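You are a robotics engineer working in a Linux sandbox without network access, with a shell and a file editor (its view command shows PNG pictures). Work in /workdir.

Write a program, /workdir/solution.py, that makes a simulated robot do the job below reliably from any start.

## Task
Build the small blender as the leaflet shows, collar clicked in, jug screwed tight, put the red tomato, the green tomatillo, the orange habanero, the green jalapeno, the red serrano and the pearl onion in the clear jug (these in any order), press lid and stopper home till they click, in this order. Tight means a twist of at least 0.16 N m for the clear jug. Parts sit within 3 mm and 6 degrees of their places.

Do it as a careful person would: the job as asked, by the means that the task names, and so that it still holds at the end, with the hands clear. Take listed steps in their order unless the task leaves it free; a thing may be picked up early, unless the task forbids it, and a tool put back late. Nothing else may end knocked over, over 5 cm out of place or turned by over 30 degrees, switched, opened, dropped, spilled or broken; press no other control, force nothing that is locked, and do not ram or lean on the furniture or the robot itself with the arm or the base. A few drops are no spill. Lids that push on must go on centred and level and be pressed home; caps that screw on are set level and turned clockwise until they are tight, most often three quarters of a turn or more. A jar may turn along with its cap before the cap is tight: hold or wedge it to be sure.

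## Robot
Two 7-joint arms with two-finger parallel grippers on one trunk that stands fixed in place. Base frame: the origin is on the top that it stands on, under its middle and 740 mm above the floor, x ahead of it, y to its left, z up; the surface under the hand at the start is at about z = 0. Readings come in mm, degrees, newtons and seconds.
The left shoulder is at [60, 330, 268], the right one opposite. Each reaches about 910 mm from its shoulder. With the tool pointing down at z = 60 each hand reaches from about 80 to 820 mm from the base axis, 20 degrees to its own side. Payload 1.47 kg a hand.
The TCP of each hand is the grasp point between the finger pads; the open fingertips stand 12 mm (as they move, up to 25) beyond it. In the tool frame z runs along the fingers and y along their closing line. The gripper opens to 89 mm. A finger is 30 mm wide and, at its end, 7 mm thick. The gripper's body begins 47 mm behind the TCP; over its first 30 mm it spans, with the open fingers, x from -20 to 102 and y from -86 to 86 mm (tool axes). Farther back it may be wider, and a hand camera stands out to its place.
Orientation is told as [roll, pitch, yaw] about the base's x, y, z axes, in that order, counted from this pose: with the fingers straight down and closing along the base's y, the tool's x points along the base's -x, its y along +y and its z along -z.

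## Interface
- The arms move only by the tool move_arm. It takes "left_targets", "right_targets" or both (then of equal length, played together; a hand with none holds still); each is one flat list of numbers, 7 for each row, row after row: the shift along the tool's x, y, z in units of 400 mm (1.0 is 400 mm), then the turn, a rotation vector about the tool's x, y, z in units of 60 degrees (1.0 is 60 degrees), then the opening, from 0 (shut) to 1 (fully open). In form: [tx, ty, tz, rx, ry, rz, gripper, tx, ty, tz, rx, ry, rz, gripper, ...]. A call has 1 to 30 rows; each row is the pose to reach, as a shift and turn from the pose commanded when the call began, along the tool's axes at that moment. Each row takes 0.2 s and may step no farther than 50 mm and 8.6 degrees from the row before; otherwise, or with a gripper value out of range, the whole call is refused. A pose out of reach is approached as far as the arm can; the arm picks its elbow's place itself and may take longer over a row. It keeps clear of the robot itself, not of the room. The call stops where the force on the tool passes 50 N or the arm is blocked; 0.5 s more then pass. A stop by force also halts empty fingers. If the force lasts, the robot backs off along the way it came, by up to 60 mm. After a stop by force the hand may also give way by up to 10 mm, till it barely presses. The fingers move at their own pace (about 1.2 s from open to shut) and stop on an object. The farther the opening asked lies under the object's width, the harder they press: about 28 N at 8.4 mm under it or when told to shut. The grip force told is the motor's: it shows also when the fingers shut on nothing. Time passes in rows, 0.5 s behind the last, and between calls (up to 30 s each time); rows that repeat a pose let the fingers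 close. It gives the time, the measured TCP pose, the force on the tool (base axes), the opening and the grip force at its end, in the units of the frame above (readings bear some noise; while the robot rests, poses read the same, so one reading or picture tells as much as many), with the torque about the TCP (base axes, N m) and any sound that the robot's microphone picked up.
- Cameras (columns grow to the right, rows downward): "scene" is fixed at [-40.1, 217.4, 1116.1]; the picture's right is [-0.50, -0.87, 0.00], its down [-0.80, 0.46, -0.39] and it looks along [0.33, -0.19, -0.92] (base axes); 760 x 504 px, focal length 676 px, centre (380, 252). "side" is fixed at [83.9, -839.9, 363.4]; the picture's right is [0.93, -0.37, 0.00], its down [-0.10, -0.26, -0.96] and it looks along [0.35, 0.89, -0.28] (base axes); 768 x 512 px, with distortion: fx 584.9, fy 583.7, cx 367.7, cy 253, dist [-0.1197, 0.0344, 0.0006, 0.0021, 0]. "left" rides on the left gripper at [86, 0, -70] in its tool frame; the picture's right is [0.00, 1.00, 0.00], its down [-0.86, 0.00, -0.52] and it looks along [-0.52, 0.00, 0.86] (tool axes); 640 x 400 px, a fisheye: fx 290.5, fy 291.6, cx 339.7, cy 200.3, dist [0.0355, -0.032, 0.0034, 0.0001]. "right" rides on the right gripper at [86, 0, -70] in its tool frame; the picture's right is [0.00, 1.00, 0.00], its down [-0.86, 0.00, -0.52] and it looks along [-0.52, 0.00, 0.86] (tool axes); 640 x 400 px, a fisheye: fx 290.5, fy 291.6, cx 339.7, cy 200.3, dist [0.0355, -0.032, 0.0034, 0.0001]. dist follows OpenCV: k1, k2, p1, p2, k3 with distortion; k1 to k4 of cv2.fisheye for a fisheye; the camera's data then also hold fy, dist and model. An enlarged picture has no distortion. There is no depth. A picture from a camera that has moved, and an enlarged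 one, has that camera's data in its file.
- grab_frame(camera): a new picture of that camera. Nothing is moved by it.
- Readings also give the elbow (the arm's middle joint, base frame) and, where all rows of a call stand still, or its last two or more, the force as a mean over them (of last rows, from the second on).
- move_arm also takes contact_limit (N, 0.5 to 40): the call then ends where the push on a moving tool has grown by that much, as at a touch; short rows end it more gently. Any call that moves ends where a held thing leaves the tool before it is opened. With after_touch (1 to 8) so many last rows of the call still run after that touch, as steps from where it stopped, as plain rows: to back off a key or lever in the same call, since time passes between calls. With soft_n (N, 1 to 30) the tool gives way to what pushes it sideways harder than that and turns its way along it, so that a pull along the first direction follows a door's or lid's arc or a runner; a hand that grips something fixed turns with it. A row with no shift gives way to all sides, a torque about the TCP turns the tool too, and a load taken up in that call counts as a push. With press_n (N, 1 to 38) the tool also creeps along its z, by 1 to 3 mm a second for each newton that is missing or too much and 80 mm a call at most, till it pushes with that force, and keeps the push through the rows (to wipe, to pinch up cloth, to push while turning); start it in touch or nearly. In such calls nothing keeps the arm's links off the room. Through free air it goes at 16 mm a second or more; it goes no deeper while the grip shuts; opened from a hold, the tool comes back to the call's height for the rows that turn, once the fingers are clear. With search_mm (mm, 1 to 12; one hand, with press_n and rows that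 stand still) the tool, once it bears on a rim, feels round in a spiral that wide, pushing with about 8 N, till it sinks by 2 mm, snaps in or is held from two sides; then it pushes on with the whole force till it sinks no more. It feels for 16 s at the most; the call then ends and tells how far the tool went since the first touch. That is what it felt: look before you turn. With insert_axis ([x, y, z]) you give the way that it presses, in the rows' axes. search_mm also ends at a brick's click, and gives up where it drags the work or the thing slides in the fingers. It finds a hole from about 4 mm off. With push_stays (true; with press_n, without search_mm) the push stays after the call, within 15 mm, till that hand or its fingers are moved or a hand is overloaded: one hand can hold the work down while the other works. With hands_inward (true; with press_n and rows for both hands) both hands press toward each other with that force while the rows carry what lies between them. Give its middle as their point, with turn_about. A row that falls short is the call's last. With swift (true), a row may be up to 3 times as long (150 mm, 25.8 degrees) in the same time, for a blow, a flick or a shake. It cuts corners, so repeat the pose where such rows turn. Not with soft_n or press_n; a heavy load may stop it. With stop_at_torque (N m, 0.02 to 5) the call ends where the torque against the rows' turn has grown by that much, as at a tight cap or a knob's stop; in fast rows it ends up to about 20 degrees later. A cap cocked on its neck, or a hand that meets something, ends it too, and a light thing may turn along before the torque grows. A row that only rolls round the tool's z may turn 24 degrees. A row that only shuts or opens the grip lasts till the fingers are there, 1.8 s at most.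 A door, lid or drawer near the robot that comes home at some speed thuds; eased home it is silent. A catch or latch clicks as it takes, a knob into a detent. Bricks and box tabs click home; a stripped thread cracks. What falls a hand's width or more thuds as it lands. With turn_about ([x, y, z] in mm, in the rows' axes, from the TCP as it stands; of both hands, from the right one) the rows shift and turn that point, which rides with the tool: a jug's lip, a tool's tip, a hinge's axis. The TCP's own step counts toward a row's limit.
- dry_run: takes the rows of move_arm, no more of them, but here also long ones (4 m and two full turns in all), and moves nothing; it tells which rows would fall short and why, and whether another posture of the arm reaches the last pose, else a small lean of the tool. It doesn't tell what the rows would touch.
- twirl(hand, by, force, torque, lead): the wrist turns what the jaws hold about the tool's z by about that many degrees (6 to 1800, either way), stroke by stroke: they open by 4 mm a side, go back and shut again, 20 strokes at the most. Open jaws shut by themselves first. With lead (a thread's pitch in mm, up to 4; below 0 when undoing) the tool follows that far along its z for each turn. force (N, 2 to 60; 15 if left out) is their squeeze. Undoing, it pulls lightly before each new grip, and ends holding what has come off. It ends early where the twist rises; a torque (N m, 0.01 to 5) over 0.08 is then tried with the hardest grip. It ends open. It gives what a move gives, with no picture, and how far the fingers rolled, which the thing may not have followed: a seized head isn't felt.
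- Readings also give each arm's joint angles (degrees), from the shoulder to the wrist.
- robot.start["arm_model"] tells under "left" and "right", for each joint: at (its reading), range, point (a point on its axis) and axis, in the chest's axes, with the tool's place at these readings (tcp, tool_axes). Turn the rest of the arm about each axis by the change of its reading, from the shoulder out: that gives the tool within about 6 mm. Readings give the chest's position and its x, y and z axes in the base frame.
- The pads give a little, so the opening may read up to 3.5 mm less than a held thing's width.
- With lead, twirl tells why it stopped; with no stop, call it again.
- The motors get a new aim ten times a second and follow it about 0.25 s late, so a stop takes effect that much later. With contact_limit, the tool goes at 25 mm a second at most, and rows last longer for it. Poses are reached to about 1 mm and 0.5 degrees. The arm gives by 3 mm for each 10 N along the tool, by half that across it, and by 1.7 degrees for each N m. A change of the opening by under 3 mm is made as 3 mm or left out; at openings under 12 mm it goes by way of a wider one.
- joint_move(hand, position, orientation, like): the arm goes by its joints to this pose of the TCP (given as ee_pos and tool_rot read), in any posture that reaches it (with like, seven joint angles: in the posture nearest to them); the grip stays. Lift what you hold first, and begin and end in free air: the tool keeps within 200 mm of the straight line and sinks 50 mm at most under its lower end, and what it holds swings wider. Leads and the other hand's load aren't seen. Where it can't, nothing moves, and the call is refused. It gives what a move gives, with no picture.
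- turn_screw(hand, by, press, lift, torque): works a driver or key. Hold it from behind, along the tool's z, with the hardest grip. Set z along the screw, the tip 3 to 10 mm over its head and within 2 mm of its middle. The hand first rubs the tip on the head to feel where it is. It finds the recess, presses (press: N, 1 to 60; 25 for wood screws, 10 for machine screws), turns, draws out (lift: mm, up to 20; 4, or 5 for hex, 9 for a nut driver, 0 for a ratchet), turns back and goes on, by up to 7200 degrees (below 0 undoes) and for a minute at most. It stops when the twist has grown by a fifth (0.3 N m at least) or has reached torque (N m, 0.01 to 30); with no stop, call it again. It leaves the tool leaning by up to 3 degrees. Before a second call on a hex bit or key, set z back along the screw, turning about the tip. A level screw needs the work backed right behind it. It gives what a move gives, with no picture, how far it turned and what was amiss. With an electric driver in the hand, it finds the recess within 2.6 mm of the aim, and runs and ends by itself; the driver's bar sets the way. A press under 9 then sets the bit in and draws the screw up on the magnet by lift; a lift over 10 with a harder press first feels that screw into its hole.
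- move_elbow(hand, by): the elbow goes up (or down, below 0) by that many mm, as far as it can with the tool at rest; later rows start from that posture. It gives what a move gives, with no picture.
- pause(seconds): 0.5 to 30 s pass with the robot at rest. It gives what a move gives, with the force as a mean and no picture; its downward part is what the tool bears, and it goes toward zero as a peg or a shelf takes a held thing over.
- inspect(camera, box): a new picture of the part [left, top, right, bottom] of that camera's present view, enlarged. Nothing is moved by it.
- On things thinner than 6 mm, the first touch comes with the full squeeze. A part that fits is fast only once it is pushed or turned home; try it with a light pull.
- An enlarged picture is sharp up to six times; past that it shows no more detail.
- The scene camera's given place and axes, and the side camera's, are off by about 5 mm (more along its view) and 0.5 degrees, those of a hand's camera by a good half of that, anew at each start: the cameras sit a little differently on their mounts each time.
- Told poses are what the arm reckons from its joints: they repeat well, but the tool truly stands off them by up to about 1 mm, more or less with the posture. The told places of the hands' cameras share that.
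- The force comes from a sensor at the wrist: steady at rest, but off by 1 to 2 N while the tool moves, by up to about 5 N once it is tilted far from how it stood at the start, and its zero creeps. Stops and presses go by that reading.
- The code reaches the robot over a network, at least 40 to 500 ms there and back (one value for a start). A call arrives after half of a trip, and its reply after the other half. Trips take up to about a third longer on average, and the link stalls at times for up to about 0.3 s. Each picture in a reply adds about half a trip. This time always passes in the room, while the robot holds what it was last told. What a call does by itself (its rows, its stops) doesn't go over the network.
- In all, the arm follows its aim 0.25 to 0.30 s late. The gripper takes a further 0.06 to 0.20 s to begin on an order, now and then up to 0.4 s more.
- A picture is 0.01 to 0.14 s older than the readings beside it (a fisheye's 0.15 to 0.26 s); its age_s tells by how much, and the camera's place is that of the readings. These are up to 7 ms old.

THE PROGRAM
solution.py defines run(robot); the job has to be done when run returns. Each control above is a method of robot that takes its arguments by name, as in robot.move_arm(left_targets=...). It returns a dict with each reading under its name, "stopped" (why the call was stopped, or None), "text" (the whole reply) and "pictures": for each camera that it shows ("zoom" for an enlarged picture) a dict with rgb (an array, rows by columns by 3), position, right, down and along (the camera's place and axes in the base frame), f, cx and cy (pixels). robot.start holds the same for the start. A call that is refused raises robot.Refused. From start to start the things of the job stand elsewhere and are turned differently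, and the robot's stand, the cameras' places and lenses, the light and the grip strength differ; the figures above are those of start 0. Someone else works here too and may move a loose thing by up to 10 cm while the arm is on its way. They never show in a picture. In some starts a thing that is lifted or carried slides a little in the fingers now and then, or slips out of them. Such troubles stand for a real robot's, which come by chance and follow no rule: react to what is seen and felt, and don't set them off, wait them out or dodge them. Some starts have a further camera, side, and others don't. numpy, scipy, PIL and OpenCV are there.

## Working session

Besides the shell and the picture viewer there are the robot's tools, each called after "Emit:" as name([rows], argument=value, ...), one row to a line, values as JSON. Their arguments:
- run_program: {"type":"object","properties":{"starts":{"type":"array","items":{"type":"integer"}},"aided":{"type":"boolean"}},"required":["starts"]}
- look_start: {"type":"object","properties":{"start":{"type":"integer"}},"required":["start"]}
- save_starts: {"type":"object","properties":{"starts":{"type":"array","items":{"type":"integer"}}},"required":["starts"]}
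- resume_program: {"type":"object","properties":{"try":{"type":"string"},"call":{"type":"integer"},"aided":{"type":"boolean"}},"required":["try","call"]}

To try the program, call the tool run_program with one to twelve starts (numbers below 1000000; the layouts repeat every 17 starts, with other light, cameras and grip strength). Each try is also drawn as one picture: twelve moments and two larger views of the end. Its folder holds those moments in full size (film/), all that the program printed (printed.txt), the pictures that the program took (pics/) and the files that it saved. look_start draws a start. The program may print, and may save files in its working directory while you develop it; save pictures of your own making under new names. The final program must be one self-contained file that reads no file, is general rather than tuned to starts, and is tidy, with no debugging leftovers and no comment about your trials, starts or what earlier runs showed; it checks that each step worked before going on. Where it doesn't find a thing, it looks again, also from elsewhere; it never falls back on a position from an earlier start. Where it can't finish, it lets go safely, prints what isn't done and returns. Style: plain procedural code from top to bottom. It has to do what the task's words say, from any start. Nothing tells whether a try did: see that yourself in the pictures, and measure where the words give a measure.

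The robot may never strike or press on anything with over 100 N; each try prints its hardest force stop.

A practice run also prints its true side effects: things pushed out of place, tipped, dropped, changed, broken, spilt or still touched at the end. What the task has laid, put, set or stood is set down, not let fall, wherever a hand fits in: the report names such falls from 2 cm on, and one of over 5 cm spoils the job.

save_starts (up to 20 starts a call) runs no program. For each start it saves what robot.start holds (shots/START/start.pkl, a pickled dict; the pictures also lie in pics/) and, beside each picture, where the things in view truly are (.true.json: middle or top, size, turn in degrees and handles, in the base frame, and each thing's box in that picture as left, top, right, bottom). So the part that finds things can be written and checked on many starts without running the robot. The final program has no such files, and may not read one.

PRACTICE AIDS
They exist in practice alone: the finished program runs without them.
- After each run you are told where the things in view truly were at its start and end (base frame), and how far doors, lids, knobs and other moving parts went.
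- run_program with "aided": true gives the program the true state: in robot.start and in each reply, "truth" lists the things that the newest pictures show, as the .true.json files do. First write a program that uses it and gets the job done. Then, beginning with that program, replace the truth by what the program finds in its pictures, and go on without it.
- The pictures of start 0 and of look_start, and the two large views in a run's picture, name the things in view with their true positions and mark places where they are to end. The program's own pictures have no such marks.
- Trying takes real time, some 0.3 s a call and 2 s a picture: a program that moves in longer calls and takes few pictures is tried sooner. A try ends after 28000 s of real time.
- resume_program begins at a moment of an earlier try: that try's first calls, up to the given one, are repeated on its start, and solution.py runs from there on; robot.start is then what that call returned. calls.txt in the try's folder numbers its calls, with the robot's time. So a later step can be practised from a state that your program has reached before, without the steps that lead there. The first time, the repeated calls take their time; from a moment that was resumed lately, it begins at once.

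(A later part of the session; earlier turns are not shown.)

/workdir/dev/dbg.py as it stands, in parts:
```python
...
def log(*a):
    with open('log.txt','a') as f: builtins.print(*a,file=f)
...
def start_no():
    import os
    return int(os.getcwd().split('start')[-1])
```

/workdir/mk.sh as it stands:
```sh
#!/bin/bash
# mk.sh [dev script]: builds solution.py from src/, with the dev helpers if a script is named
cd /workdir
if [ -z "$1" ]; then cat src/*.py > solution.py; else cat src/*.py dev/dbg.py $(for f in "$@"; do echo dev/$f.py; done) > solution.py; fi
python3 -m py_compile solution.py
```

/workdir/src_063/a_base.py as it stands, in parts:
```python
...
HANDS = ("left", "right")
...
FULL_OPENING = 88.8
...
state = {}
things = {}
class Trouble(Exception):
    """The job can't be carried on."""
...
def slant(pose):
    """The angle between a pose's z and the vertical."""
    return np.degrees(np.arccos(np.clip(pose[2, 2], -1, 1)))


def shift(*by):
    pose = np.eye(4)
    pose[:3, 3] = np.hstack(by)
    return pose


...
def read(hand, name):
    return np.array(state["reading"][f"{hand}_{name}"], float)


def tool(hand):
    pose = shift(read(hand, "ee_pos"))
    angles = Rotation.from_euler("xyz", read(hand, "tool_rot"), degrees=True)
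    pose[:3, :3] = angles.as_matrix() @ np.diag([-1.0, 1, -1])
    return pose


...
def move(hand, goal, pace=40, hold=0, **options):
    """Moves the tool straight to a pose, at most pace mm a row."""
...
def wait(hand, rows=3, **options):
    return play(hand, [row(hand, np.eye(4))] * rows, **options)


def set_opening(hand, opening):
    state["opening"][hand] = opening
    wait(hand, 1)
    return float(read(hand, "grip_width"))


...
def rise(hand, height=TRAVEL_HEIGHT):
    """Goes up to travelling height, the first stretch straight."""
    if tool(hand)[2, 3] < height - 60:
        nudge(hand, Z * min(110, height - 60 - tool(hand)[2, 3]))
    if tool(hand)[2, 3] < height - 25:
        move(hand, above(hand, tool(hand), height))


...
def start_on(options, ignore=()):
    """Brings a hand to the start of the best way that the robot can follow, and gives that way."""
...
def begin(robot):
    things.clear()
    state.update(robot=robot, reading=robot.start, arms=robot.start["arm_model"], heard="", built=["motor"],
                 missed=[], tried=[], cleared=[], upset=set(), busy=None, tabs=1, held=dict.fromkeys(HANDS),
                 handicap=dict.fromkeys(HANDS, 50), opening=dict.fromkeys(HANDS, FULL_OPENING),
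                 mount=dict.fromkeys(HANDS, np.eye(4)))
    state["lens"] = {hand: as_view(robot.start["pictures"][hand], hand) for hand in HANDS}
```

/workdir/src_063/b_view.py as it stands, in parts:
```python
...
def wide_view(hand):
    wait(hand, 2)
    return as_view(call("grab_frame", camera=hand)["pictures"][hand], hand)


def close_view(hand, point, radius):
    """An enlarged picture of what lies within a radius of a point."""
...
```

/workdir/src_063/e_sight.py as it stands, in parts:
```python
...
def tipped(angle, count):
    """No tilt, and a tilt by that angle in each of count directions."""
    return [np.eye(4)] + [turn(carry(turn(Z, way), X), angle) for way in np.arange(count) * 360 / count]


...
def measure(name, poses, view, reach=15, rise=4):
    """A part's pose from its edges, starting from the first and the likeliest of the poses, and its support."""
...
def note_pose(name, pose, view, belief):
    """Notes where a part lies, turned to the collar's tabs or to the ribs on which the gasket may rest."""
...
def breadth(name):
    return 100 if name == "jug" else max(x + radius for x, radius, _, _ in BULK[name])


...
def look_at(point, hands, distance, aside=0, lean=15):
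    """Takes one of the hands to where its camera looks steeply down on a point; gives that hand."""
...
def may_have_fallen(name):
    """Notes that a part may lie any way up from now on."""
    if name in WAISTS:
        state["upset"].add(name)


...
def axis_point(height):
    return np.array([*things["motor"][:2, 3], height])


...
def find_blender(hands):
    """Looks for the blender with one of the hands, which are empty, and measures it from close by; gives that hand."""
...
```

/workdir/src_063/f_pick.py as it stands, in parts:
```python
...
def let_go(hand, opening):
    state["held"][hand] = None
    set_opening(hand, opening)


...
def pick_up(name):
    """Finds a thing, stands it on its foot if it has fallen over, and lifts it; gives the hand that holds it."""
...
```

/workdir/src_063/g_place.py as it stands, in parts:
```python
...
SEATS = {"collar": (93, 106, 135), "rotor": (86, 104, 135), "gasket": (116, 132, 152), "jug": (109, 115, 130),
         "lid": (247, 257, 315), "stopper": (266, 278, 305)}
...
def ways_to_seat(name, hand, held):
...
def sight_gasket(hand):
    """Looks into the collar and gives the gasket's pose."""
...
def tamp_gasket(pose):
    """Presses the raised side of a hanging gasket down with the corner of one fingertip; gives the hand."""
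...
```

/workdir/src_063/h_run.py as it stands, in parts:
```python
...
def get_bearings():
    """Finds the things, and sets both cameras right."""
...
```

View /workdir/my/s273.png

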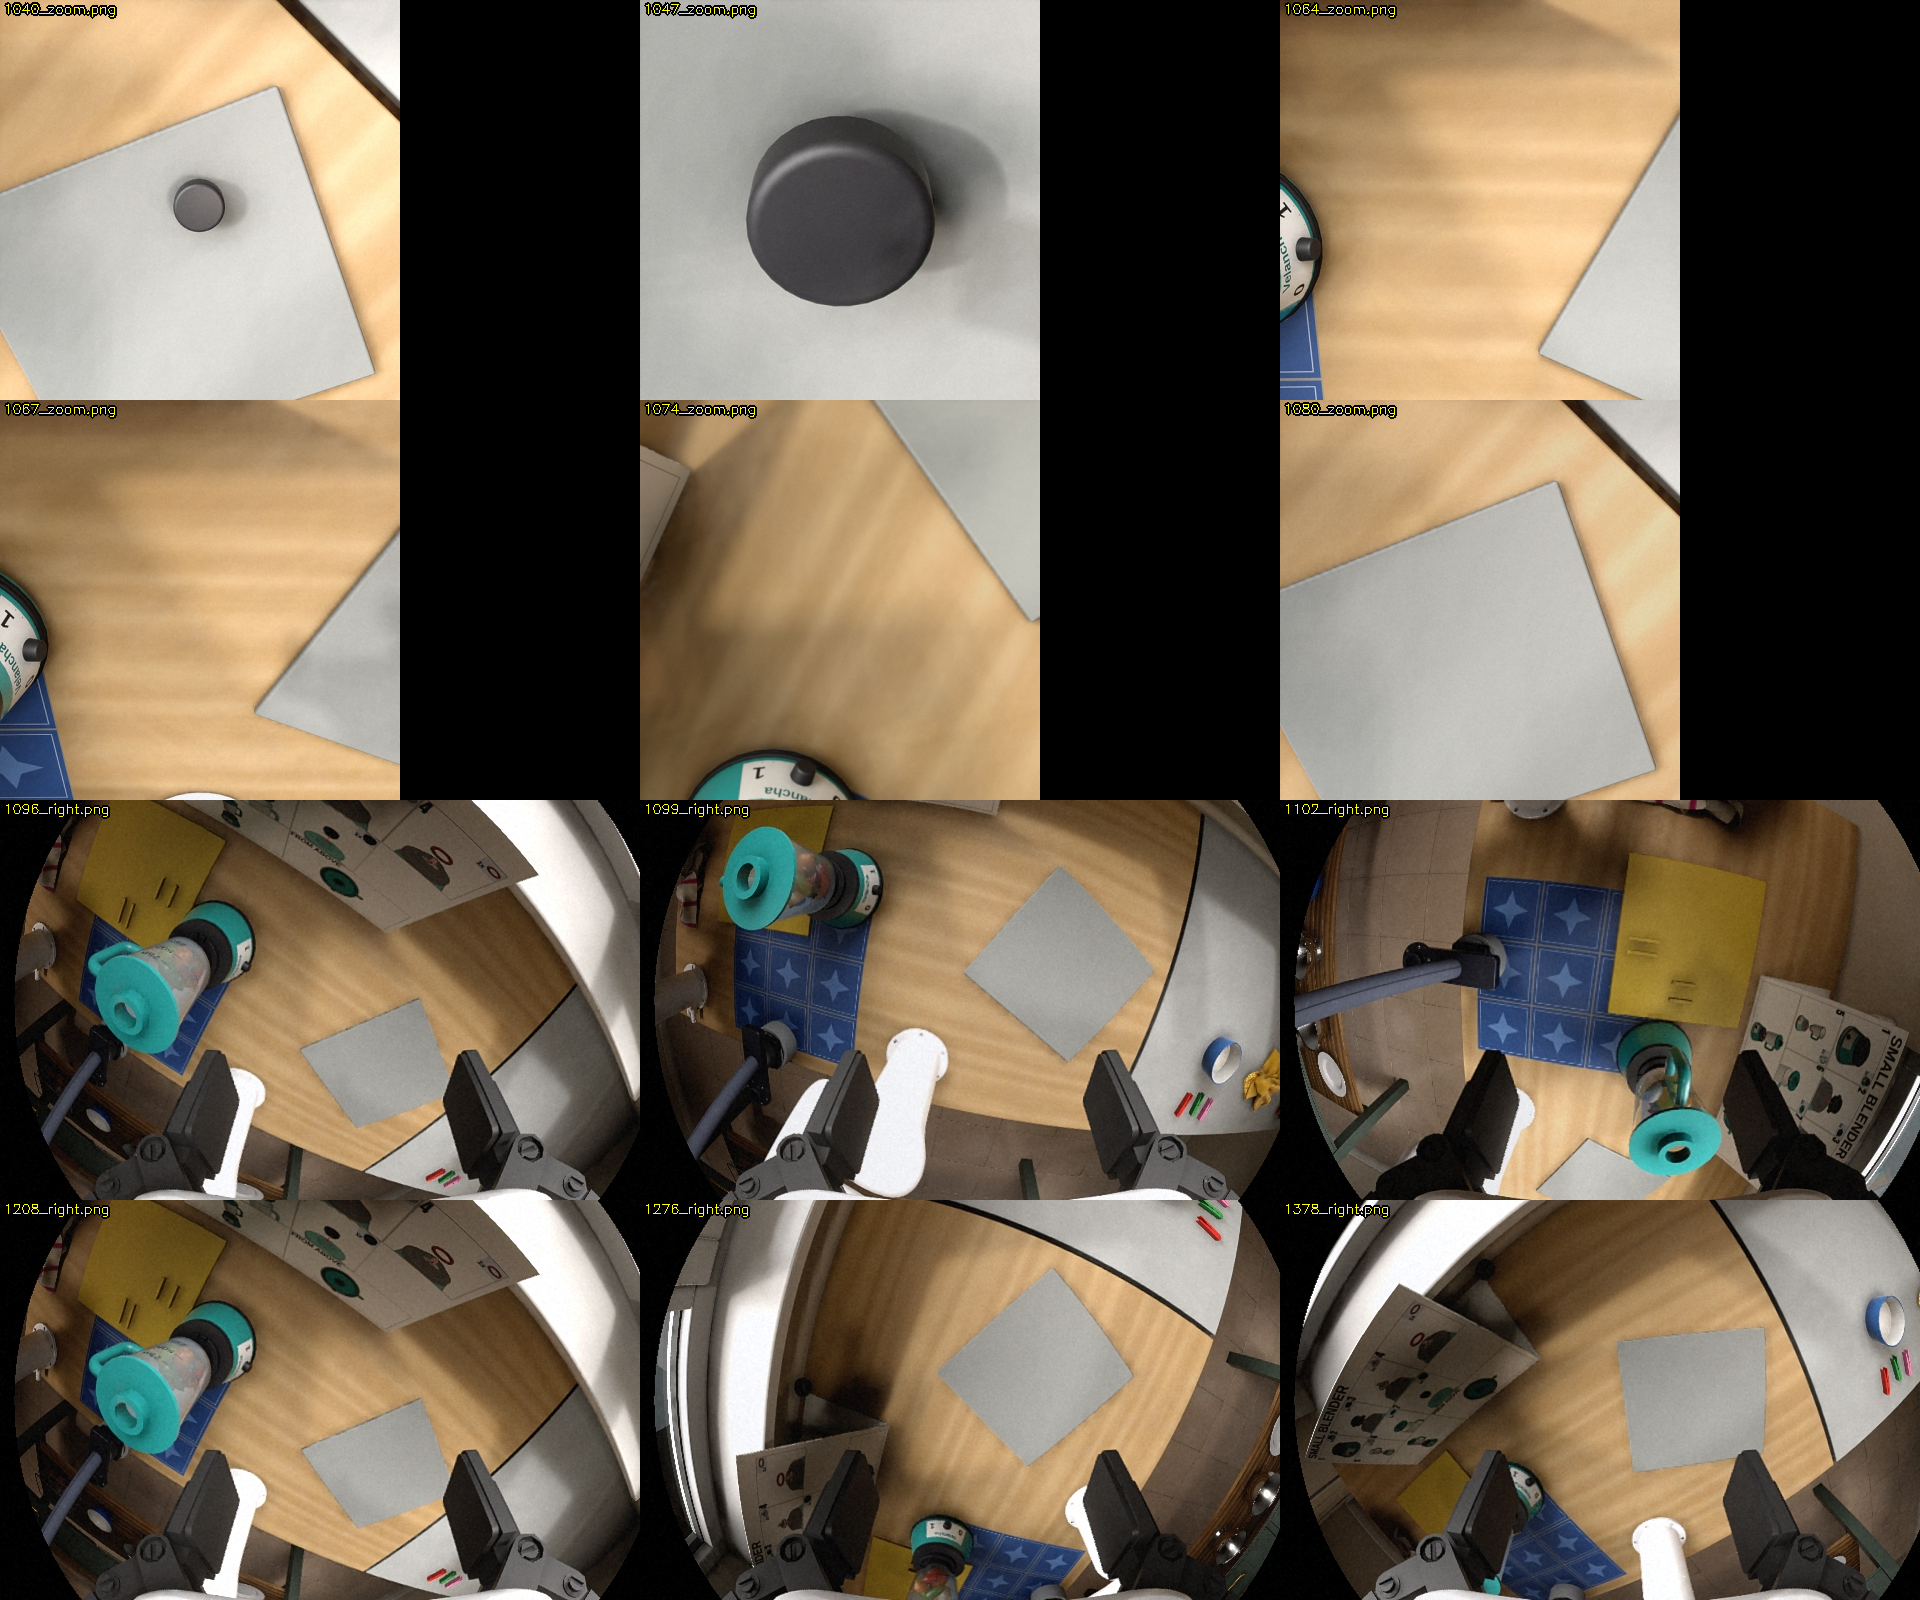

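```bash
cd /workdir && grep -l "states.pkl" dev/*.py; cat dev/e40.py | cut -c1-240 | head -70; for r in runs/0[45]*; do [ -f $r/states.pkl ] && echo -n "$(basename $r):$(grep -c 'fit_.*done' $r/log.txt) "; done; cat dev/gt.py | head -50
```

```text
dev/callno.py
dev/log.py
dev/res.py
dev/t20.py
exec(open('/workdir/dev/ed.py').read())
sub('c_edges.py','''    "tab left": dict(solid=[(0, 29, 0, 20)], lines=[((s * 30.5, s * 4.5, 7), (s * 37.5, s * 4.5, 7), 1) for s in (1, -1)]),
    "tab right": dict(solid=[(0, 29, 0, 20)], lines=[((s * 30.5, s * -4.5, 7), (s * 37.5, s * -4.5, 7), 1) for s in (1, -1)]),
    "tab end": dict(solid=[(0, 29, 0, 20)], lines=[((s * 38, -4, 7), (s * 38, 4, 7), 1) for s in (1, -1)]),
''','''    "tab left": dict(
        solid=[(0, 29, 0, 20)],
        lines=[((s * 30.5, s * 4.5, 7), (s * 37.5, s * 4.5, 7), 1) for s in (1, -1)]),
    "tab right": dict(
        solid=[(0, 29, 0, 20)],
        lines=[((s * 30.5, s * -4.5, 7), (s * 37.5, s * -4.5, 7), 1) for s in (1, -1)]),
    "tab end": dict(
        solid=[(0, 29, 0, 20)],
        lines=[((s * 38, -4, 7), (s * 38, 4, 7), 1) for s in (1, -1)]),
''')
sub('c_edges.py','''    "ribs": dict(solid=[(18.7, 24, 0, 4)], lines=[((x, -26, 0), (x, 26, 0), 1) for x in (-14, -8, 8, 14)]),
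''','''    "ribs": dict(
        solid=[(18.7, 24, 0, 4)],
        lines=[((x, -26, 0), (x, 26, 0), 1) for x in (-14, -8, 8, 14)]),
''')
sub('c_edges.py','''                hidden |= (share[:, 0] < 1) & (np.linalg.norm((start + share * (ends - start))[:, :2], axis=1) < radius + 1)
''','''                crossings = start + share * (ends - start)
                hidden |= (share[:, 0] < 1) & (np.linalg.norm(crossings[:, :2], axis=1) < radius + 1)
''')
sub('d_spot.py','''    "leaflet": ("grey", (0,), 12, 24, (-6, -3, 0, 3, 6), [polygon([(40, 215), (0, 215), (0, -215), (40, -215)], 60)[:32]]),
''','''    "leaflet": ("grey", (0,), 12, 24, (-6, -3, 0, 3, 6),
                [polygon([(40, 215), (0, 215), (0, -215), (40, -215)], 60)[:32]]),
''')
sub('d_spot.py','''    found = [(scores[:, x, y].max(), shift(ground[x + rim, y + rim], heights[0]) @ turn(Z, turns[scores[:, x, y].argmax()]))
             for x, y in peaks]
''','''    yaws = np.array(turns)[scores.argmax(0)]
    found = [(scores[:, x, y].max(), shift(ground[x + rim, y + rim], heights[0]) @ turn(Z, yaws[x, y]))
             for x, y in peaks]
''')
sub('e_sight.py','''        return [shift(x, y, 54) @ turn(Z, bearing(place[:3, 0]) + yaw) @ turn(Y, lean) @ turn(Z, roll) @ shift(0, 0, -75)
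                for yaw''','''        middle = shift(x, y, 54) @ turn(Z, bearing(place[:3, 0]))
        return [middle @ turn(Z, yaw) @ turn(Y, lean) @ turn(Z, roll) @ shift(0, 0, -75)
                for yaw''')
sub('e_sight.py','''    options = [option(hand, [viewpoint(point, bearing(point - shoulder(hand)) + off, pitch, distance)], FULL_OPENING,
                      ((off - aside) / 40) ** 2 + ((pitch - lean) / 10) ** 2 + np.linalg.norm(point - shoulder(hand)) / 200)
               for hand in hands for off in range(-90, 91, 15) for pitch in (-5, 5, 15, 25)]
''','''    options = []
    for hand in hands:
        outward = point - shoulder(hand)
        options += [option(hand, [viewpoint(point, bearing(outward) + off, pitch, distance)], FULL_OPENING,
                           ((off - aside) / 40) ** 2 + ((pitch - lean) / 10) ** 2 + np.linalg.norm(outward) / 200)
                    for off in range(-90, 91, 15) for pitch in (-5, 5, 15, 25)]
''')
sub('e_sight.py','''                options.append(option(hand, [above(hand, path[0]), *path], FULL_OPENING, abs(lean) / 8 + (100 - spread) / 8))
''','''                cost = (abs(lean) + 100 - spread) / 8
                options.append(option(hand, [above(hand, path[0]), *path], FULL_OPENING, cost))
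''')
sub('e_sight.py','''    """Measures the blender within reach of where it stood, and moves its parts there; gives the picture, if it shows."""''','''    """Measures the blender within reach of where it stood and notes its place; gives the pi
sub('e_sight.py','''    pose, support = max((fit_edges("jug", start, views, [3, 3, 3, 3, 3, 6], 4) for start in starts), key=lambda fit: fit[1])
''','''    fits = [fit_edges("jug", start, views, [3, 3, 3, 3, 3, 6], 4) for start in starts]
    pose, support = max(fits, key=lambda fit: fit[1])
''')
sub('f_pick.py','''        return [(turn(Z, around) @ shift(48, 0, 149) @ turn(Y, 6.5) @ shift(0, 0, -4) @ turn(X, lean) @ downward(heading),
''','''        rim = shift(48, 0, 149) @ turn(Y, 6.5) @ shift(0, 0, -4)
        return [(turn(Z, around) @ rim @ turn(X, lean) @ downward(heading),
''')
sub('f_pick.py','''        on_ribs = things[name][2, 3] > 11
        return [(turn(Z, heading) @ shift(0, side * 21.3, height) @ downward(0, pitch) @ shift(15, 0, -tip_reach(width)),
''','''        on_ribs, corner = things[name][2, 3] > 11, shift(15, 0, -tip_reach(width))
        return [(turn(Z, heading) @ shift(0, side * 21.3, height) @ downward(0, pitch) @ corner,
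''')
sub('g_place.py','''            options += [option(hand, [above(hand, tip), shift(0, 0, 40) @ tip, tip], 12, (aside / 15) ** 2) for hand in HANDS]
''','''            options += [option(hand, [above(hand, tip), shift(0, 0, 40) @ tip, tip], 12, (aside / 15) ** 2)
                        for hand in HANDS]
''')
sub('h_run.py','''    steps = [("looking the table over", get_bearings), ("clicking the collar in", fit_collar),
043_start0:2 043_start1:6 043_start13:6 043_start14:6 043_start15:6 043_start16:6 043_start2:6 043_start3:6 043_start4:6 043_start5:2 043_start7:6 043_start9:6 044_start0:3 044_start23:6 044_start24:6 044_start25:6 044_start27:2 044_start28:6 044_start29:6 044_start35:2 044_start37:6 044_start43:6 044_start48:6 044_start5:6 048_start0:6 048_start27:6 048_start28:6 048_start29:6 048_start35:6 048_start43:6 048_start48:6 048_start53:6 048_start57:6 048_start59:6 048_start64:6 049_start101:6 049_start106:6 049_start111:6 049_start116:6 049_start121:6 049_start126:6 049_start131:6 049_start136:6 049_start141:6 049_start28:6 049_start55:6 049_start64:6 050_start154:6 050_start156:6 050_start158:6 050_start159:6 050_start161:6 050_start162:6 050_start163:6 050_start164:6 050_start166:6 050_start168:6 050_start28:6 051_start156:6 051_start158:6 051_start164:6 051_start170:6 051_start172:0 051_start174:6 051_start177:6 051_start182:6 051_start184:6 051_start186:6 051_start190:6 051_start55:6 056_start172:6 056_start206:6 056_start216:6 056_start217:6 056_start218:6 056_start219:6 056_start220:6 056_start221:6 056_start222:6 056_start223:6 056_start226:6 056_start229:6 # truth -> part poses (dev only)
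import json,glob,numpy as np
from scipy.spatial.transform import Rotation as _R
TN={'teal motor unit':'motor','black jug collar':'collar','steel rotor':'rotor','red gasket':'gasket','clear jug':'jug','teal jug lid':'lid','black lid stopper':'stopper','red tomato':'tomato','green tomatillo':'tomatillo','orange habanero':'habanero','green jalapeno':'jalapeno','red serrano':'serrano','pearl onion':'onion','blender leaflet':'leaflet','yellow prep board':'board'}
def _rot(ax,a): return _R.from_rotvec(np.array(ax,float)*a,degrees=True).as_matrix()
def truth_file(n):
    return [t for f in glob.glob(f'/workdir/shots/{n%17}/pics/*.true.json') for t in json.load(open(f))['things']]
def true_poses(lst):
    out={}
    for t in lst:
        if t['name'] not in TN or 'centre' not in t: continue
        n=TN[t['name']]; c=np.array(t['centre'],float); P=np.eye(4); R=_rot([0,0,1],t['yaw'])
        if n=='jug':
            if t['tilt']>45: R=_rot([0,0,1],t['yaw']+2)@_rot([1,0,0],t['tilt'])@_rot([0,0,1],-25)
            c=c-R@[22.7,0,75]
        elif n=='motor': c=c+R@[0,3.5,0]; c[2]=0
        else: c[2]-=t['size'][2]/2
        P[:3,:3]=R; P[:3,3]=c; out[n]=P
    return out
```

```bash
cd /workdir && cat dev/res.py dev/callno.py; ls -t dev/*.py | head -30 | tr '\n' ' '; for f in $(grep -l "drop" dev/*.py); do echo "== $f"; cat $f | cut -c1-220; done | head -120
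```

```text
# resume helper (dev only): dev/res_cfg.py gives RES_RUN, RES_STEP and optionally body()
def restore(robot,run_,step):
    with open(f'/workdir/runs/{run_}/states.pkl','rb') as f:
        while True:
            n,t,s,th=pickle.load(f)
            if n.strip()==step: break
    state.update(s); state.update(robot=robot,reading=robot.start); things.clear(); things.update(th)
    wait('left',1)
def rest(step):
    order=['fit_collar','fit_rotor','fit_gasket','fit_jug','screw_tight']+['add_vegetable '+v for v in VEGETABLES]+['fit_lid','fit_stopper']
    for s in order[order.index(step):]:
        if s=='screw_tight' and step!=s: continue
        f,*a=s.split(); state['tried'].clear(); globals()[f](*a)
    for h in HANDS: park(h)
import sys,pickle,re
run=sys.argv[1]
C=[l for l in open(f'/workdir/runs/{run}/calls.txt')]
if len(sys.argv)>2:
    t=float(sys.argv[2]); print(''.join([l[:110].rstrip()+'\n' for l in C if (m:=re.search(r'([\d.]+) s',l)) and abs(float(m.group(1))-t)<2.5])); sys.exit()
with open(f'/workdir/runs/{run}/states.pkl','rb') as f:
    while True:
        try: n,t,s,th=pickle.load(f)
        except EOFError: break
        print(n,t,[l.split()[0] for l in C if (m:=re.search(r'([\d.]+) s',l)) and abs(float(m.group(1))-t)<0.11])
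dev/t91.py dev/e52.py dev/t90.py dev/e51.py dev/t89.py dev/t88.py dev/t87.py dev/e50.py dev/t86.py dev/t85.py dev/t84.py dev/t83.py dev/t82.py dev/t81.py dev/t80.py dev/e47.py dev/t75.py dev/t74.py dev/t73.py dev/f2.py dev/e46.py dev/e45.py dev/t72.py dev/e44.py dev/t71.py dev/t70.py dev/t69.py dev/t68.py dev/log.py dev/e43.py 
```

```bash
cd /workdir && cat dev/f2.py | cut -c1-240; cat dev/f1.py 2>/dev/null | cut -c1-240 | head -50; grep -h "BACKOFF" runs/04[89]*/log.txt runs/05[01]*/log.txt | cut -c1-170 | head -50
```

```text
# dev: tumbles parts and rights them
_grips=grips
def tumble(name,rng):
    global grips
    grips=lambda n:[(g,c+ (0 if np.cross(g[:3,1],g[:3,2])[2]<-0.3 else 20)) for g,c in _grips(n)]
    try: hand=pick_up(name)
    finally: grips=_grips
    o=state['origin'][:3,3]; src=state['origin']@state['held'][hand][1]
    pitch=rng.choice([75,85,95]); z=rng.uniform(110,170)
    xy=o[:2]+rng.uniform(-25,25,2)
    opts=[]
    for h in range(0,360,15):
        P=shift(xy,z)@downward(h,pitch); opts.append(option(hand,[above(hand,P,330),P],60))
    w=start_on(opts)
    if w: move(hand,w['path'][1])
    fall=tool(hand)@state['held'][hand][1]
    let_go(hand,FULL_OPENING); wait(hand,10); rise(hand); wide_view(hand)
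    log('TUMBLED',name,bool(w),pitch,_tr(name))
    state["spotted"][name] = [(2, shift(pose[:2, 3], 20)) for pose in (fall, src)]
    may_have_fallen(name)
def run(robot):
    begin(robot); get_bearings(); rng=np.random.default_rng(start_no())
    for name in ('collar','rotor','stopper'):
        try:
            state['tried'].clear()
            tumble(name,rng)
            state['tried'].clear()
            hand=pick_up(name)
            wide_view(hand)
            log('RESULT',name,'held',_tr(name),_err(name,tool(hand)@state['held'][hand][1]))
            put_back(hand)
        except Exception:
            log('RESULT',name,'FAIL',_tr(name),traceback.format_exc())
            for h in HANDS:
                if state['held'][h]: back_off(name,h)
# dev: gathers pictures of tumbled parts
_grips=grips
def tumble(name,rng):
    hand=pick_up(name); o=state['origin'][:3,3]
    pitch=rng.choice([75,85,95]); z=rng.uniform(110,170)
    xy=o[:2]+rng.uniform(-25,25,2)
    opts=[]
    for h in range(0,360,15):
        P=shift(xy,z)@downward(h,pitch); opts.append(option(hand,[above(hand,P,330),P],60))
    w=start_on(opts)
    if w: move(hand,w['path'][1])
    let_go(hand,FULL_OPENING); wait(hand,10); rise(hand); wide_view(hand)
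    log('TUMBLED',name,bool(w),pitch,_tr(name))
def run(robot):
    global grips
    begin(robot); get_bearings(); rng=np.random.default_rng(start_no())
    grips=lambda n:[(g,c+ (0 if np.cross(g[:3,1],g[:3,2])[2]<-0.3 else 20)) for g,c in _grips(n)]
    for name in ('collar','rotor','stopper'):
        try:
            for k in range(3):
                state['tried'].clear()
                try: tumble(name,rng)
                except Slipped:
                    back_off(name,next(h for h in HANDS if state['held'][h]))
                p=np.array(RAW[name]['centre'],float)
                hand=look_at(p,HANDS,420); wide_view(hand); p=np.array(RAW[name]['centre'],float)
                state['spotted'][name]=[(2,shift(p))]
                if RAW[name]['tilt']>45: break
            things[name]=shift(p[:2],8)
            for aside in 0,50:
                hand=look_at(p,HANDS,420,aside)
                TAG.append('far '+name); close_view(hand,p+[*rng.uniform(-40,40,2),0],110+breadth(name)+15); TAG.pop()
            for aside,lean in (-60,5),(0,15),(60,5):
                hand=look_at(p,HANDS,190,aside,lean)
                TAG.append('near '+name); close_view(hand,p,breadth(name)+22); TAG.pop()
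        except Exception: log(traceback.format_exc())
    survey()
BACKOFF 985.2 lid [ 487.4 -595.8  399.2] 0.0 23.6 TRUE lid [492.0, -598.0, 22.0] yaw 12.0 tilt 0 z [8.0, 36.0]
BACKOFF 1026.1 stopper [ 281.5 -503.4   45.7] 0.0 22.6 TRUE stopper [241.0, -551.0, 20.0] yaw 30.0 tilt 0 z [8.0, 32.0]
BACKOFF 257.8 gasket [355.8 173.4 265.8] 0.0 20.0 TRUE gasket [323.0, 204.0, 10.0] yaw -122.0 tilt 0 z [8.0, 12.0]
BACKOFF 292.3 gasket [301.2 209.1  38.3] 14.0 0.1 TRUE gasket [323.0, 205.0, 10.0] yaw -122.0 tilt 0 z [8.0, 12.0]
BACKOFF 331.2 gasket [339.8 218.   44.2] 14.0 0.0 TRUE gasket [323.0, 205.0, 10.0] yaw -122.0 tilt 0 z [8.0, 12.0]
BACKOFF 362.8 gasket [341.8 215.3  50.2] 14.5 0.0 TRUE gasket [323.0, 205.0, 10.0] yaw -122.0 tilt 0 z [8.0, 12.0]
BACKOFF 189.6 rotor [467.6  57.3 142.2] 0.0 23.2 TRUE rotor [469.0, 57.0, 27.0] yaw -179.0 tilt 0 z [8.0, 45.0]
BACKOFF 820.5 lid [ 333.5 -457.5  124.9] 18.1 1.2 TRUE lid [333.0, -459.0, 22.0] yaw 173.0 tilt 0 z [8.0, 36.0]
BACKOFF 109.2 collar [232.3   1.7  47. ] 71.9 0.0 TRUE collar [262.0, -5.0, 18.0] yaw -88.0 tilt 0 z [8.0, 28.0]
BACKOFF 106.8 collar [308.6 410.4  42.9] 0.0 22.6 TRUE collar [383.0, 359.0, 18.0] yaw -36.0 tilt 0 z [8.0, 28.0]
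BACKOFF 513.2 jug [551.7 430.5 144.5] 6.4 27.7 TRUE jug [500.0, 383.0, 60.0] yaw 139.0 tilt 76 z [-46.0, 166.0]
BACKOFF 963.6 stopper [ 321.  -638.9   44.7] 0.0 20.6 TRUE stopper [331.0, -567.0, 20.0] yaw -108.0 tilt 0 z [8.0, 32.0]
BACKOFF 128.0 collar [329.4 199.7 272.2] 23.2 1.2 TRUE collar [325.0, 193.0, 17.0] yaw -126.0 tilt 12 z [-3.0, 36.0]
BACKOFF 183.2 rotor [366.1 249.2  78.6] 0.0 21.4 TRUE rotor [366.0, 249.0, 28.0] yaw -97.0 tilt 0 z [9.0, 46.0]
BACKOFF 910.3 lid [ 399.2 -200.   129.3] 3.9 1.0 TRUE lid [400.0, -199.0, 22.0] yaw 71.0 tilt 0 z [8.0, 36.0]
BACKOFF 941.9 lid [ 400.3 -198.9   56.2] 61.9 0.0 TRUE lid [355.0, -209.0, 22.0] yaw 68.0 tilt 0 z [8.0, 36.0]
BACKOFF 1092.0 stopper [ 272.3 -166.4  280. ] 0.0 15.8 TRUE stopper [148.0, -121.0, 12.0] yaw 64.0 tilt 0 z [0.0, 24.0]
BACKOFF 826.5 lid [ 408.9 -266.5  128.4] 20.1 1.4 TRUE lid [410.0, -264.0, 22.0] yaw 19.0 tilt 0 z [8.0, 36.0]
BACKOFF 952.5 lid [ 384.7 -648.1  281.2] 30.4 1.4 TRUE lid [384.0, -649.0, 22.0] yaw -117.0 tilt 0 z [8.0, 36.0]
BACKOFF 348.0 jug [ 470.4 -445.8  189.2] 88.7 0.0 TRUE jug [431.0, 444.0, 45.0] yaw 2.0 tilt 85 z [-43.0, 133.0]
BACKOFF 370.5 jug [ 494.4 -284.8  191.2] 88.7 0.0 TRUE jug [431.0, 444.0, 45.0] yaw 2.0 tilt 85 z [-43.0, 133.0]
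BACKOFF 402.6 jug [ 251.8 -209.1  201.6] 88.7 0.0 TRUE jug [431.0, 444.0, 45.0] yaw 2.0 tilt 85 z [-43.0, 133.0]
BACKOFF 458.3 jug [ 430.6 -431.2   93.1] 0.0 21.9 TRUE jug [431.0, 444.0, 45.0] yaw 2.0 tilt 85 z [-43.0, 133.0]
BACKOFF 523.0 jug [347.3 220.  117.5] 3.2 26.1 TRUE jug [311.0, 149.0, 46.0] yaw 152.0 tilt 82 z [-43.0, 135.0]
BACKOFF 213.6 rotor [419.7  71.5 142.9] 0.0 23.1 TRUE rotor [418.0, 72.0, 27.0] yaw 106.0 tilt 0 z [8.0, 45.0]
BACKOFF 332.6 gasket [371.8 -66.8 266.4] 0.0 21.1 TRUE gasket [349.0, 10.0, 15.0] yaw 129.0 tilt 165 z [4.0, 26.0]
BACKOFF 915.8 lid [ 361.4 -608.7   46. ] 0.0 22.5 TRUE lid [295.0, -593.0, 22.0] yaw 27.0 tilt 0 z [8.0, 36.0]
BACKOFF 120.3 collar [450.8 -56.6  45.7] 72.0 0.4 TRUE collar [413.0, -7.0, 18.0] yaw 41.0 tilt 0 z [8.0, 28.0]
BACKOFF 127.3 collar [417.5  61.2 270.5] 53.0 1.1 TRUE collar [427.0, 58.0, 25.0] yaw 70.0 tilt 33 z [-5.0, 56.0]
BACKOFF 641.9 onion [ 369.7 -546.5   50.1] 54.0 0.1 TRUE onion [367.0, -561.0, 24.0] yaw -165.0 tilt 0 z [8.0, 39.0]
BACKOFF 217.6 rotor [378.2 -38.6 269.7] 0.0 20.2 TRUE rotor [379.0, -38.0, 28.0] yaw -93.0 tilt 0 z [9.0, 46.0]
```

```bash
cd /workdir && cat > dev/f3.py <<'EOF'
# dev: lets parts fall over the blender and gathers pictures
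TOPS={'collar':108,'rotor':112,'gasket':112,'lid':262,'stopper':275}
def three(tag,name):
    p=axis_point(TOPS[name])
    for aside in -80,0,80:
        hand=look_at(p,HANDS,220,aside)
        if hand:
            TAG.append(tag+' '+name); close_view(hand,p,breadth(name)+50); TAG.pop()
        else: log('no view',aside)
def perched(name): return RAW[name]['centre'][2]>80
_locate=locate
def cheat(name):
    if name in TOPS and name in RAW and perched(name):
        if RAW[name]['tilt']>30: raise Trouble('too tilted for the cheat')
        p=np.array(RAW[name]['centre'],float); hand=look_at(p,HANDS,220); v=close_view(hand,p,breadth(name)+30)
        h=RAW[name]['size'][2]/2
        pose,s=measure(name,[shift(p)@t@shift(0,0,-h) for t in tipped(RAW[name]['tilt'],12)[1:]],v,2,1)
        note_pose(name,pose,v,1)
    else: _locate(name)
locate=cheat
def drop(name,rng):
    hand=pick_up(name); held=state['held'][hand][1]; src=state['origin']@held
    way=start_on(ways_to_seat(name,hand,held),state['built'])
    off=rng.normal(0,9,2); z=rng.uniform(way['path'][1][2,3],way['path'][0][2,3]+20)
    P=shift(off,0)@way['path'][1]; P[2,3]=z; move(hand,P)
    fall=tool(hand)@held; state['heard']=''
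    let_go(hand,read(hand,'grip_width')+5); wait(hand,10); rise(hand); set_opening(hand,FULL_OPENING)
    state['tried'].clear(); three('perch',name)
    h=look_at(axis_point(50),HANDS,520); wide_view(h)
    log('DROPPED',name,'off',off,'fall %.0f'%(fall[2,3]-SEATS[name][0]),repr(state['heard']),'rel',np.array(RAW[name]['centre'])-axis_point(0),_tr(name))
    state["spotted"][name] = [(2, shift(RAW[name]['centre'][:2], 20))]
    if not perched(name): may_have_fallen(name)
def run(robot):
    begin(robot); get_bearings(); rng=np.random.default_rng(start_no())
    try:
        for name in 'collar','rotor','gasket','jug','lid','stopper':
            if name!='jug':
                state['tried'].clear(); three('empty',name)
                for k in range(1 if name=='gasket' else 2):
                    state['tried'].clear(); drop(name,rng)
            state['tried'].clear()
            if name=='gasket' and perched(name):
                things[name]=shift(axis_point(115)); state['built'].append(name); hand=find_blender(HANDS)
                for _ in range(6):
                    pose = sight_gasket(hand)
                    if slant(pose) < 6 and pose[2, 3] < 102.5: break
                    hand = tamp_gasket(pose)
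            else: globals()['fit_'+name]()
            log('RESULT',name,_tr(name))
    except Exception: log('RESULT FAIL',traceback.format_exc())
EOF
./mk.sh log f3; grep -L "DRIFT\|LOOSE" runs/05[016]*/log.txt | cut -d/ -f2 | tr '\n' ' '
```

```text
050_start154 050_start164 050_start168 050_start28 050_start55 051_start158 051_start164 051_start170 051_start184 051_start186 051_start55 056_start216 056_start217 056_start218 056_start219 056_start221 056_start222 
```

Emit:
run_program(starts=[216,217,218,219,221,222], aided=true)

```text
start 216: the program ran to its end; ended at 419 s after 306 calls; force stops 0; side effects: none; picture: runs/064_start216/film.png
truly, at the start (base frame, mm): teal motor unit middle [399.0, 74.0, 52.0], turned -54.0 degrees; steel rotor middle [248.0, 439.0, 27.0], turned 28.0 degrees; red gasket middle [274.0, 331.0, 18.0], turned -87.0 degrees; black jug collar middle [236.0, 241.0, 18.0], turned 31.0 degrees; clear jug middle [510.0, 398.0, 41.0], turned 15.0 degrees; red tomato middle [445.0, -402.0, 26.0], turned -36.0 degrees; mini jug top [478.0, 435.0, 50.0], turned 15.0 degrees; green tomatillo middle [427.0, -332.0, 23.0], turned -36.0 degrees; orange habanero middle [377.0, -419.0, 23.0], turned -36.0 degrees; green jalapeno middle [300.0, -440.0, 16.0], turned 22.0 degrees; red serrano middle [281.0, -370.0, 14.0], turned 3.0 degrees; pearl onion middle [360.0, -351.0, 24.0], turned -76.0 degrees; teal jug lid middle [366.0, -234.0, 22.0], turned 104.0 degrees; black lid stopper middle [244.0, -284.0, 20.0], turned 104.0 degrees; blender leaflet middle [624.0, 63.0, 133.0], turned -89.0 degrees; yellow prep board middle [355.0, 350.0, 10.0], turned -87.0 degrees
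truly, at the end (base frame, mm): teal motor unit middle [399.0, 74.0, 52.0], turned -54.0 degrees; steel rotor middle [397.0, 72.0, 112.0], turned 95.0 degrees; red gasket middle [274.0, 331.0, 18.0], turned -87.0 degrees; black jug collar middle [402.0, 76.0, 102.0], turned 127.0 degrees; clear jug middle [510.0, 398.0, 41.0], turned 15.0 degrees; red tomato middle [445.0, -402.0, 26.0], turned -36.0 degrees; mini jug top [478.0, 435.0, 50.0], turned 15.0 degrees; green tomatillo middle [427.0, -332.0, 23.0], turned -36.0 degrees; orange habanero middle [377.0, -419.0, 23.0], turned -36.0 degrees; green jalapeno middle [300.0, -440.0, 16.0], turned 22.0 degrees; red serrano middle [281.0, -370.0, 14.0], turned 3.0 degrees; pearl onion middle [360.0, -351.0, 24.0], turned -76.0 degrees; teal jug lid middle [366.0, -234.0, 22.0], turned 104.0 degrees; black lid stopper middle [244.0, -284.0, 20.0], turned 104.0 degrees; blender leaflet middle [624.0, 63.0, 133.0], turned -89.0 degrees; grey prep board middle [325.0, -321.0, 4.0], turned 104.0 degrees
truly, parts that move: window handle turns from 0 (shut) to 90 (open) degrees: 0 at the start, 0 to 0 on the way, 0 at the end

start 217: the program ran to its end; ended at 504 s after 350 calls; force stops 0; side effects: none; picture: runs/064_start217/film.png
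truly, at the start (base frame, mm): teal motor unit middle [325.0, 36.0, 52.0], turned 104.0 degrees; steel rotor middle [478.0, 192.0, 27.0], turned -121.0 degrees; red gasket middle [288.0, 280.0, 18.0], turned -90.0 degrees; black jug collar middle [309.0, 410.0, 18.0], turned -37.0 degrees; clear jug middle [477.0, 414.0, 44.0], turned 129.0 degrees; red tomato middle [172.0, -241.0, 26.0], turned 151.0 degrees; mini jug top [457.0, 370.0, 50.0], turned 129.0 degrees; green tomatillo middle [198.0, -308.0, 23.0], turned 151.0 degrees; orange habanero middle [237.0, -216.0, 23.0], turned 151.0 degrees; green jalapeno middle [311.0, -186.0, 16.0], turned -151.0 degrees; red serrano middle [338.0, -252.0, 14.0], turned -170.0 degrees; pearl onion middle [263.0, -281.0, 24.0], turned 111.0 degrees; teal jug lid middle [271.0, -398.0, 22.0], turned -69.0 degrees; black lid stopper middle [385.0, -333.0, 20.0], turned -69.0 degrees; blender leaflet middle [625.0, 30.0, 133.0], turned -90.0 degrees; yellow prep board middle [370.0, 295.0, 10.0], turned -90.0 degrees
truly, at the end (base frame, mm): teal motor unit middle [325.0, 36.0, 52.0], turned 104.0 degrees; steel rotor middle [322.0, 36.0, 112.0], turned -147.0 degrees; red gasket middle [288.0, 280.0, 18.0], turned -90.0 degrees; black jug collar middle [322.0, 35.0, 102.0], turned -76.0 degrees; clear jug middle [477.0, 414.0, 44.0], turned 129.0 degrees; red tomato middle [172.0, -241.0, 26.0], turned 151.0 degrees; mini jug top [457.0, 370.0, 50.0], turned 129.0 degrees; green tomatillo middle [198.0, -308.0, 23.0], turned 151.0 degrees; orange habanero middle [237.0, -216.0, 23.0], turned 151.0 degrees; green jalapeno middle [311.0, -186.0, 16.0], turned -151.0 degrees; red serrano middle [338.0, -252.0, 14.0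], turned -170.0 degrees; pearl onion middle [263.0, -281.0, 24.0], turned 111.0 degrees; teal jug lid middle [271.0, -398.0, 22.0], turned -69.0 degrees; black lid stopper middle [385.0, -333.0, 20.0], turned -69.0 degrees
truly, parts that move: window sash turns from 0 (shut) to 80 (open) degrees: 0 at the start, 0 to 0 on the way, 0 at the end

start 218: the program ran to its end; ended at 2220 s after 1414 calls; force stops 0; side effects: none; picture: runs/064_start218/film.png
truly, at the start (base frame, mm): teal motor unit middle [413.0, 60.0, 52.0], turned -78.0 degrees; steel rotor middle [366.0, 248.0, 28.0], turned -94.0 degrees; red gasket middle [289.0, 325.0, 18.0], turned -94.0 degrees; black jug collar middle [208.0, 241.0, 14.0], turned -144.0 degrees; clear jug middle [476.0, 392.0, 44.0], turned -66.0 degrees; red tomato middle [355.0, -380.0, 26.0], turned -75.0 degrees; mini jug top [507.0, 429.0, 50.0], turned -66.0 degrees; green tomatillo middle [385.0, -315.0, 23.0], turned -75.0 degrees; orange habanero middle [292.0, -351.0, 23.0], turned -75.0 degrees; green jalapeno middle [218.0, -318.0, 16.0], turned -17.0 degrees; red serrano middle [247.0, -253.0, 14.0], turned -36.0 degrees; pearl onion middle [321.0, -287.0, 24.0], turned -115.0 degrees; teal jug lid middle [399.0, -200.0, 22.0], turned 65.0 degrees; black lid stopper middle [272.0, -163.0, 20.0], turned 65.0 degrees; blender leaflet middle [625.0, 80.0, 133.0], turned -90.0 degrees; grey prep board middle [313.0, -242.0, 4.0], turned 65.0 degrees
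truly, at the end (base frame, mm): teal motor unit middle [413.0, 60.0, 52.0], turned -73.0 degrees; steel rotor middle [417.0, 61.0, 105.0], turned 50.0 degrees; red gasket middle [418.0, 62.0, 103.0], turned -157.0 degrees; black jug collar middle [417.0, 61.0, 102.0], turned -75.0 degrees; clear jug middle [436.0, 71.0, 182.0], turned 27.0 degrees; red tomato middle [355.0, -379.0, 26.0], turned -75.0 degrees; mini jug top [417.0, 61.0, 138.0], turned 27.0 degrees; green tomatillo middle [386.0, -314.0, 23.0], turned -75.0 degrees; orange habanero middle [292.0, -350.0, 23.0], turned -75.0 degrees; green jalapeno middle [219.0, -316.0, 16.0], turned -18.0 degrees; red serrano middle [248.0, -251.0, 14.0], turned -36.0 degrees; pearl onion middle [322.0, -286.0, 24.0], turned -115.0 degrees; teal jug lid middle [400.0, -199.0, 22.0], turned 65.0 degrees; black lid stopper middle [274.0, -162.0, 20.0], turned 65.0 degrees; blender leaflet middle [625.0, 80.0, 133.0], turned -90.0 degrees
truly, parts that move: window sash turns from 0 (shut) to 80 (open) degrees: 0 at the start, 0 to 0 on the way, 0 at the end

start 219: the program ran to its end; ended at 400 s after 264 calls; force stops 0; side effects: none; picture: runs/064_start219/film.png
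truly, at the start (base frame, mm): teal motor unit middle [387.0, 184.0, 52.0], turned -179.0 degrees; steel rotor middle [242.0, 513.0, 27.0], turned 164.0 degrees; red gasket middle [288.0, 430.0, 18.0], turned -90.0 degrees; black jug collar middle [253.0, 343.0, 18.0], turned 9.0 degrees; clear jug middle [411.0, 392.0, 45.0], turned -92.0 degrees; red tomato middle [153.0, -132.0, 26.0], turned -168.0 degrees; mini jug top [455.0, 412.0, 50.0], turned -92.0 degrees; green tomatillo middle [217.0, -165.0, 23.0], turned -168.0 degrees; orange habanero middle [185.0, -70.0, 23.0], turned -168.0 degrees; green jalapeno middle [221.0, 2.0, 16.0], turned -109.0 degrees; red serrano middle [286.0, -30.0, 14.0], turned -129.0 degrees; pearl onion middle [248.0, -102.0, 24.0], turned 152.0 degrees; teal jug lid middle [332.0, -184.0, 22.0], turned -28.0 degrees; black lid stopper middle [374.0, -59.0, 20.0], turned -28.0 degrees; grey prep board middle [293.0, -96.0, 4.0], turned -28.0 degrees; blender leaflet middle [617.0, 205.0, 133.0], turned -89.0 degrees
truly, at the end (base frame, mm): teal motor unit middle [387.0, 184.0, 52.0], turned -179.0 degrees; steel rotor middle [387.0, 180.0, 112.0], turned -77.0 degrees; red gasket middle [288.0, 430.0, 18.0], turned -90.0 degrees; black jug collar middle [387.0, 180.0, 102.0], turned 1.0 degrees; clear jug middle [411.0, 392.0, 45.0], turned -92.0 degrees; red tomato middle [153.0, -132.0, 26.0], turned -168.0 degrees; mini jug top [455.0, 412.0, 50.0], turned -92.0 degrees; green tomatillo middle [217.0, -165.0, 23.0], turned -168.0 degrees; orange habanero middle [185.0, -70.0, 23.0], turned -168.0 degrees; green jalapeno middle [221.0, 2.0, 16.0], turned -109.0 degrees; red serrano middle [286.0, -30.0, 14.0], turned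 -129.0 degrees; pearl onion middle [248.0, -102.0, 24.0], turned 152.0 degrees; teal jug lid middle [332.0, -184.0, 22.0], turned -28.0 degrees; black lid stopper middle [374.0, -59.0, 20.0], turned -28.0 degrees; blender leaflet middle [617.0, 205.0, 133.0], turned -89.0 degrees; blue tin middle [210.0, -705.0, 25.0], turned 90.0 degrees
truly, parts that move: window sash turns from 0 (shut) to 80 (open) degrees: 0 at the start, 0 to 0 on the way, 0 at the end

start 221: the program ran to its end; ended at 168 s after 113 calls; force stops 0; side effects: none; picture: runs/064_start221/film.png
truly, at the start (base frame, mm): teal motor unit middle [314.0, 85.0, 52.0], turned -72.0 degrees; steel rotor middle [447.0, 267.0, 27.0], turned 71.0 degrees; red gasket middle [288.0, 330.0, 18.0], turned -90.0 degrees; black jug collar middle [202.0, 312.0, 14.0], turned 176.0 degrees; clear jug middle [426.0, 470.0, 44.0], turned 42.0 degrees; red tomato middle [246.0, -355.0, 26.0], turned -122.0 degrees; mini jug top [381.0, 487.0, 50.0], turned 42.0 degrees; green tomatillo middle [314.0, -333.0, 23.0], turned -122.0 degrees; orange habanero middle [225.0, -289.0, 23.0], turned -123.0 degrees; green jalapeno middle [199.0, -212.0, 16.0], turned -64.0 degrees; red serrano middle [267.0, -189.0, 14.0], turned -83.0 degrees; pearl onion middle [292.0, -267.0, 24.0], turned -162.0 degrees; teal jug lid middle [409.0, -266.0, 22.0], turned 18.0 degrees; black lid stopper middle [350.0, -148.0, 20.0], turned 18.0 degrees; yellow prep board middle [370.0, 345.0, 10.0], turned -90.0 degrees; blender leaflet middle [620.0, 103.0, 133.0], turned -88.0 degrees
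truly, at the end (base frame, mm): teal motor unit middle [314.0, 85.0, 52.0], turned -72.0 degrees; steel rotor middle [447.0, 267.0, 27.0], turned 71.0 degrees; red gasket middle [288.0, 330.0, 18.0], turned -90.0 degrees; black jug collar middle [317.0, 86.0, 102.0], turned 162.0 degrees; clear jug middle [426.0, 470.0, 44.0], turned 42.0 degrees; red tomato middle [246.0, -355.0, 26.0], turned -122.0 degrees; mini jug top [381.0, 487.0, 50.0], turned 42.0 degrees; green tomatillo middle [314.0, -333.0, 23.0], turned -122.0 degrees; orange habanero middle [225.0, -289.0, 23.0], turned -123.0 degrees; green jalapeno middle [199.0, -212.0, 16.0], turned -64.0 degrees; red serrano middle [267.0, -189.0, 14.0], turned -83.0 degrees; pearl onion middle [292.0, -267.0, 24.0], turned -162.0 degrees; teal jug lid middle [409.0, -266.0, 22.0], turned 18.0 degrees; black lid stopper middle [350.0, -148.0, 20.0], turned 18.0 degrees
truly, parts that move: window handle turns from 0 (shut) to 90 (open) degrees: 0 at the start, 0 to 0 on the way, 0 at the end

start 222: the program ran to its end; ended at 387 s after 263 calls; force stops 0; side effects: none; picture: runs/064_start222/film.png
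truly, at the start (base frame, mm): teal motor unit middle [402.0, -176.0, 52.0], turned 10.0 degrees; steel rotor middle [468.0, 58.0, 27.0], turned 179.0 degrees; red gasket middle [295.0, 72.0, 18.0], turned -89.0 degrees; black jug collar middle [203.0, 32.0, 10.0], turned -56.0 degrees; clear jug middle [456.0, 194.0, 44.0], turned -78.0 degrees; red tomato middle [264.0, -424.0, 26.0], turned 103.0 degrees; mini jug top [494.0, 225.0, 50.0], turned -78.0 degrees; green tomatillo middle [232.0, -488.0, 23.0], turned 103.0 degrees; orange habanero middle [326.0, -455.0, 23.0], turned 103.0 degrees; green jalapeno middle [399.0, -491.0, 16.0], turned 161.0 degrees; red serrano middle [368.0, -555.0, 14.0], turned 142.0 degrees; pearl onion middle [295.0, -519.0, 24.0], turned 63.0 degrees; teal jug lid middle [214.0, -603.0, 22.0], turned -117.0 degrees; black lid stopper middle [339.0, -644.0, 20.0], turned -117.0 degrees; yellow prep board middle [376.0, 88.0, 10.0], turned -89.0 degrees; blender leaflet middle [630.0, -158.0, 133.0], turned -90.0 degrees
truly, at the end (base frame, mm): teal motor unit middle [402.0, -176.0, 52.0], turned 10.0 degrees; steel rotor middle [403.0, -174.0, 119.0], turned -151.0 degrees; red gasket middle [295.0, 72.0, 18.0], turned -89.0 degrees; black jug collar middle [402.0, -173.0, 102.0], turned -171.0 degrees; clear jug middle [456.0, 194.0, 44.0], turned -78.0 degrees; red tomato middle [264.0, -424.0, 26.0], turned 103.0 degrees; mini jug top [494.0, 225.0, 50.0], turned -78.0 degrees; green tomatillo middle [232.0, -488.0, 23.0], turned 103.0 degrees; orange habanero middle [326.0, -455.0, 23.0], turned 103.0 degrees; green jalapeno middle [399.0, -491.0, 16.0], turned 161.0 degrees; red serrano middle [368.0, -555.0, 14.0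], turned 142.0 degrees; pearl onion middle [295.0, -519.0, 24.0], turned 63.0 degrees; teal jug lid middle [214.0, -603.0, 22.0], turned -117.0 degrees; black lid stopper middle [339.0, -644.0, 20.0], turned -117.0 degrees; blender leaflet middle [630.0, -158.0, 133.0], turned -90.0 degrees; striped tortilla cloth middle [330.0, 358.0, 18.0], its own corners [[436.0, 322.0, 4.0], [384.0, 402.0, 7.0], [282.0, 331.0, 8.0], [367.0, 354.0, 22.0]], 19% lying open
```

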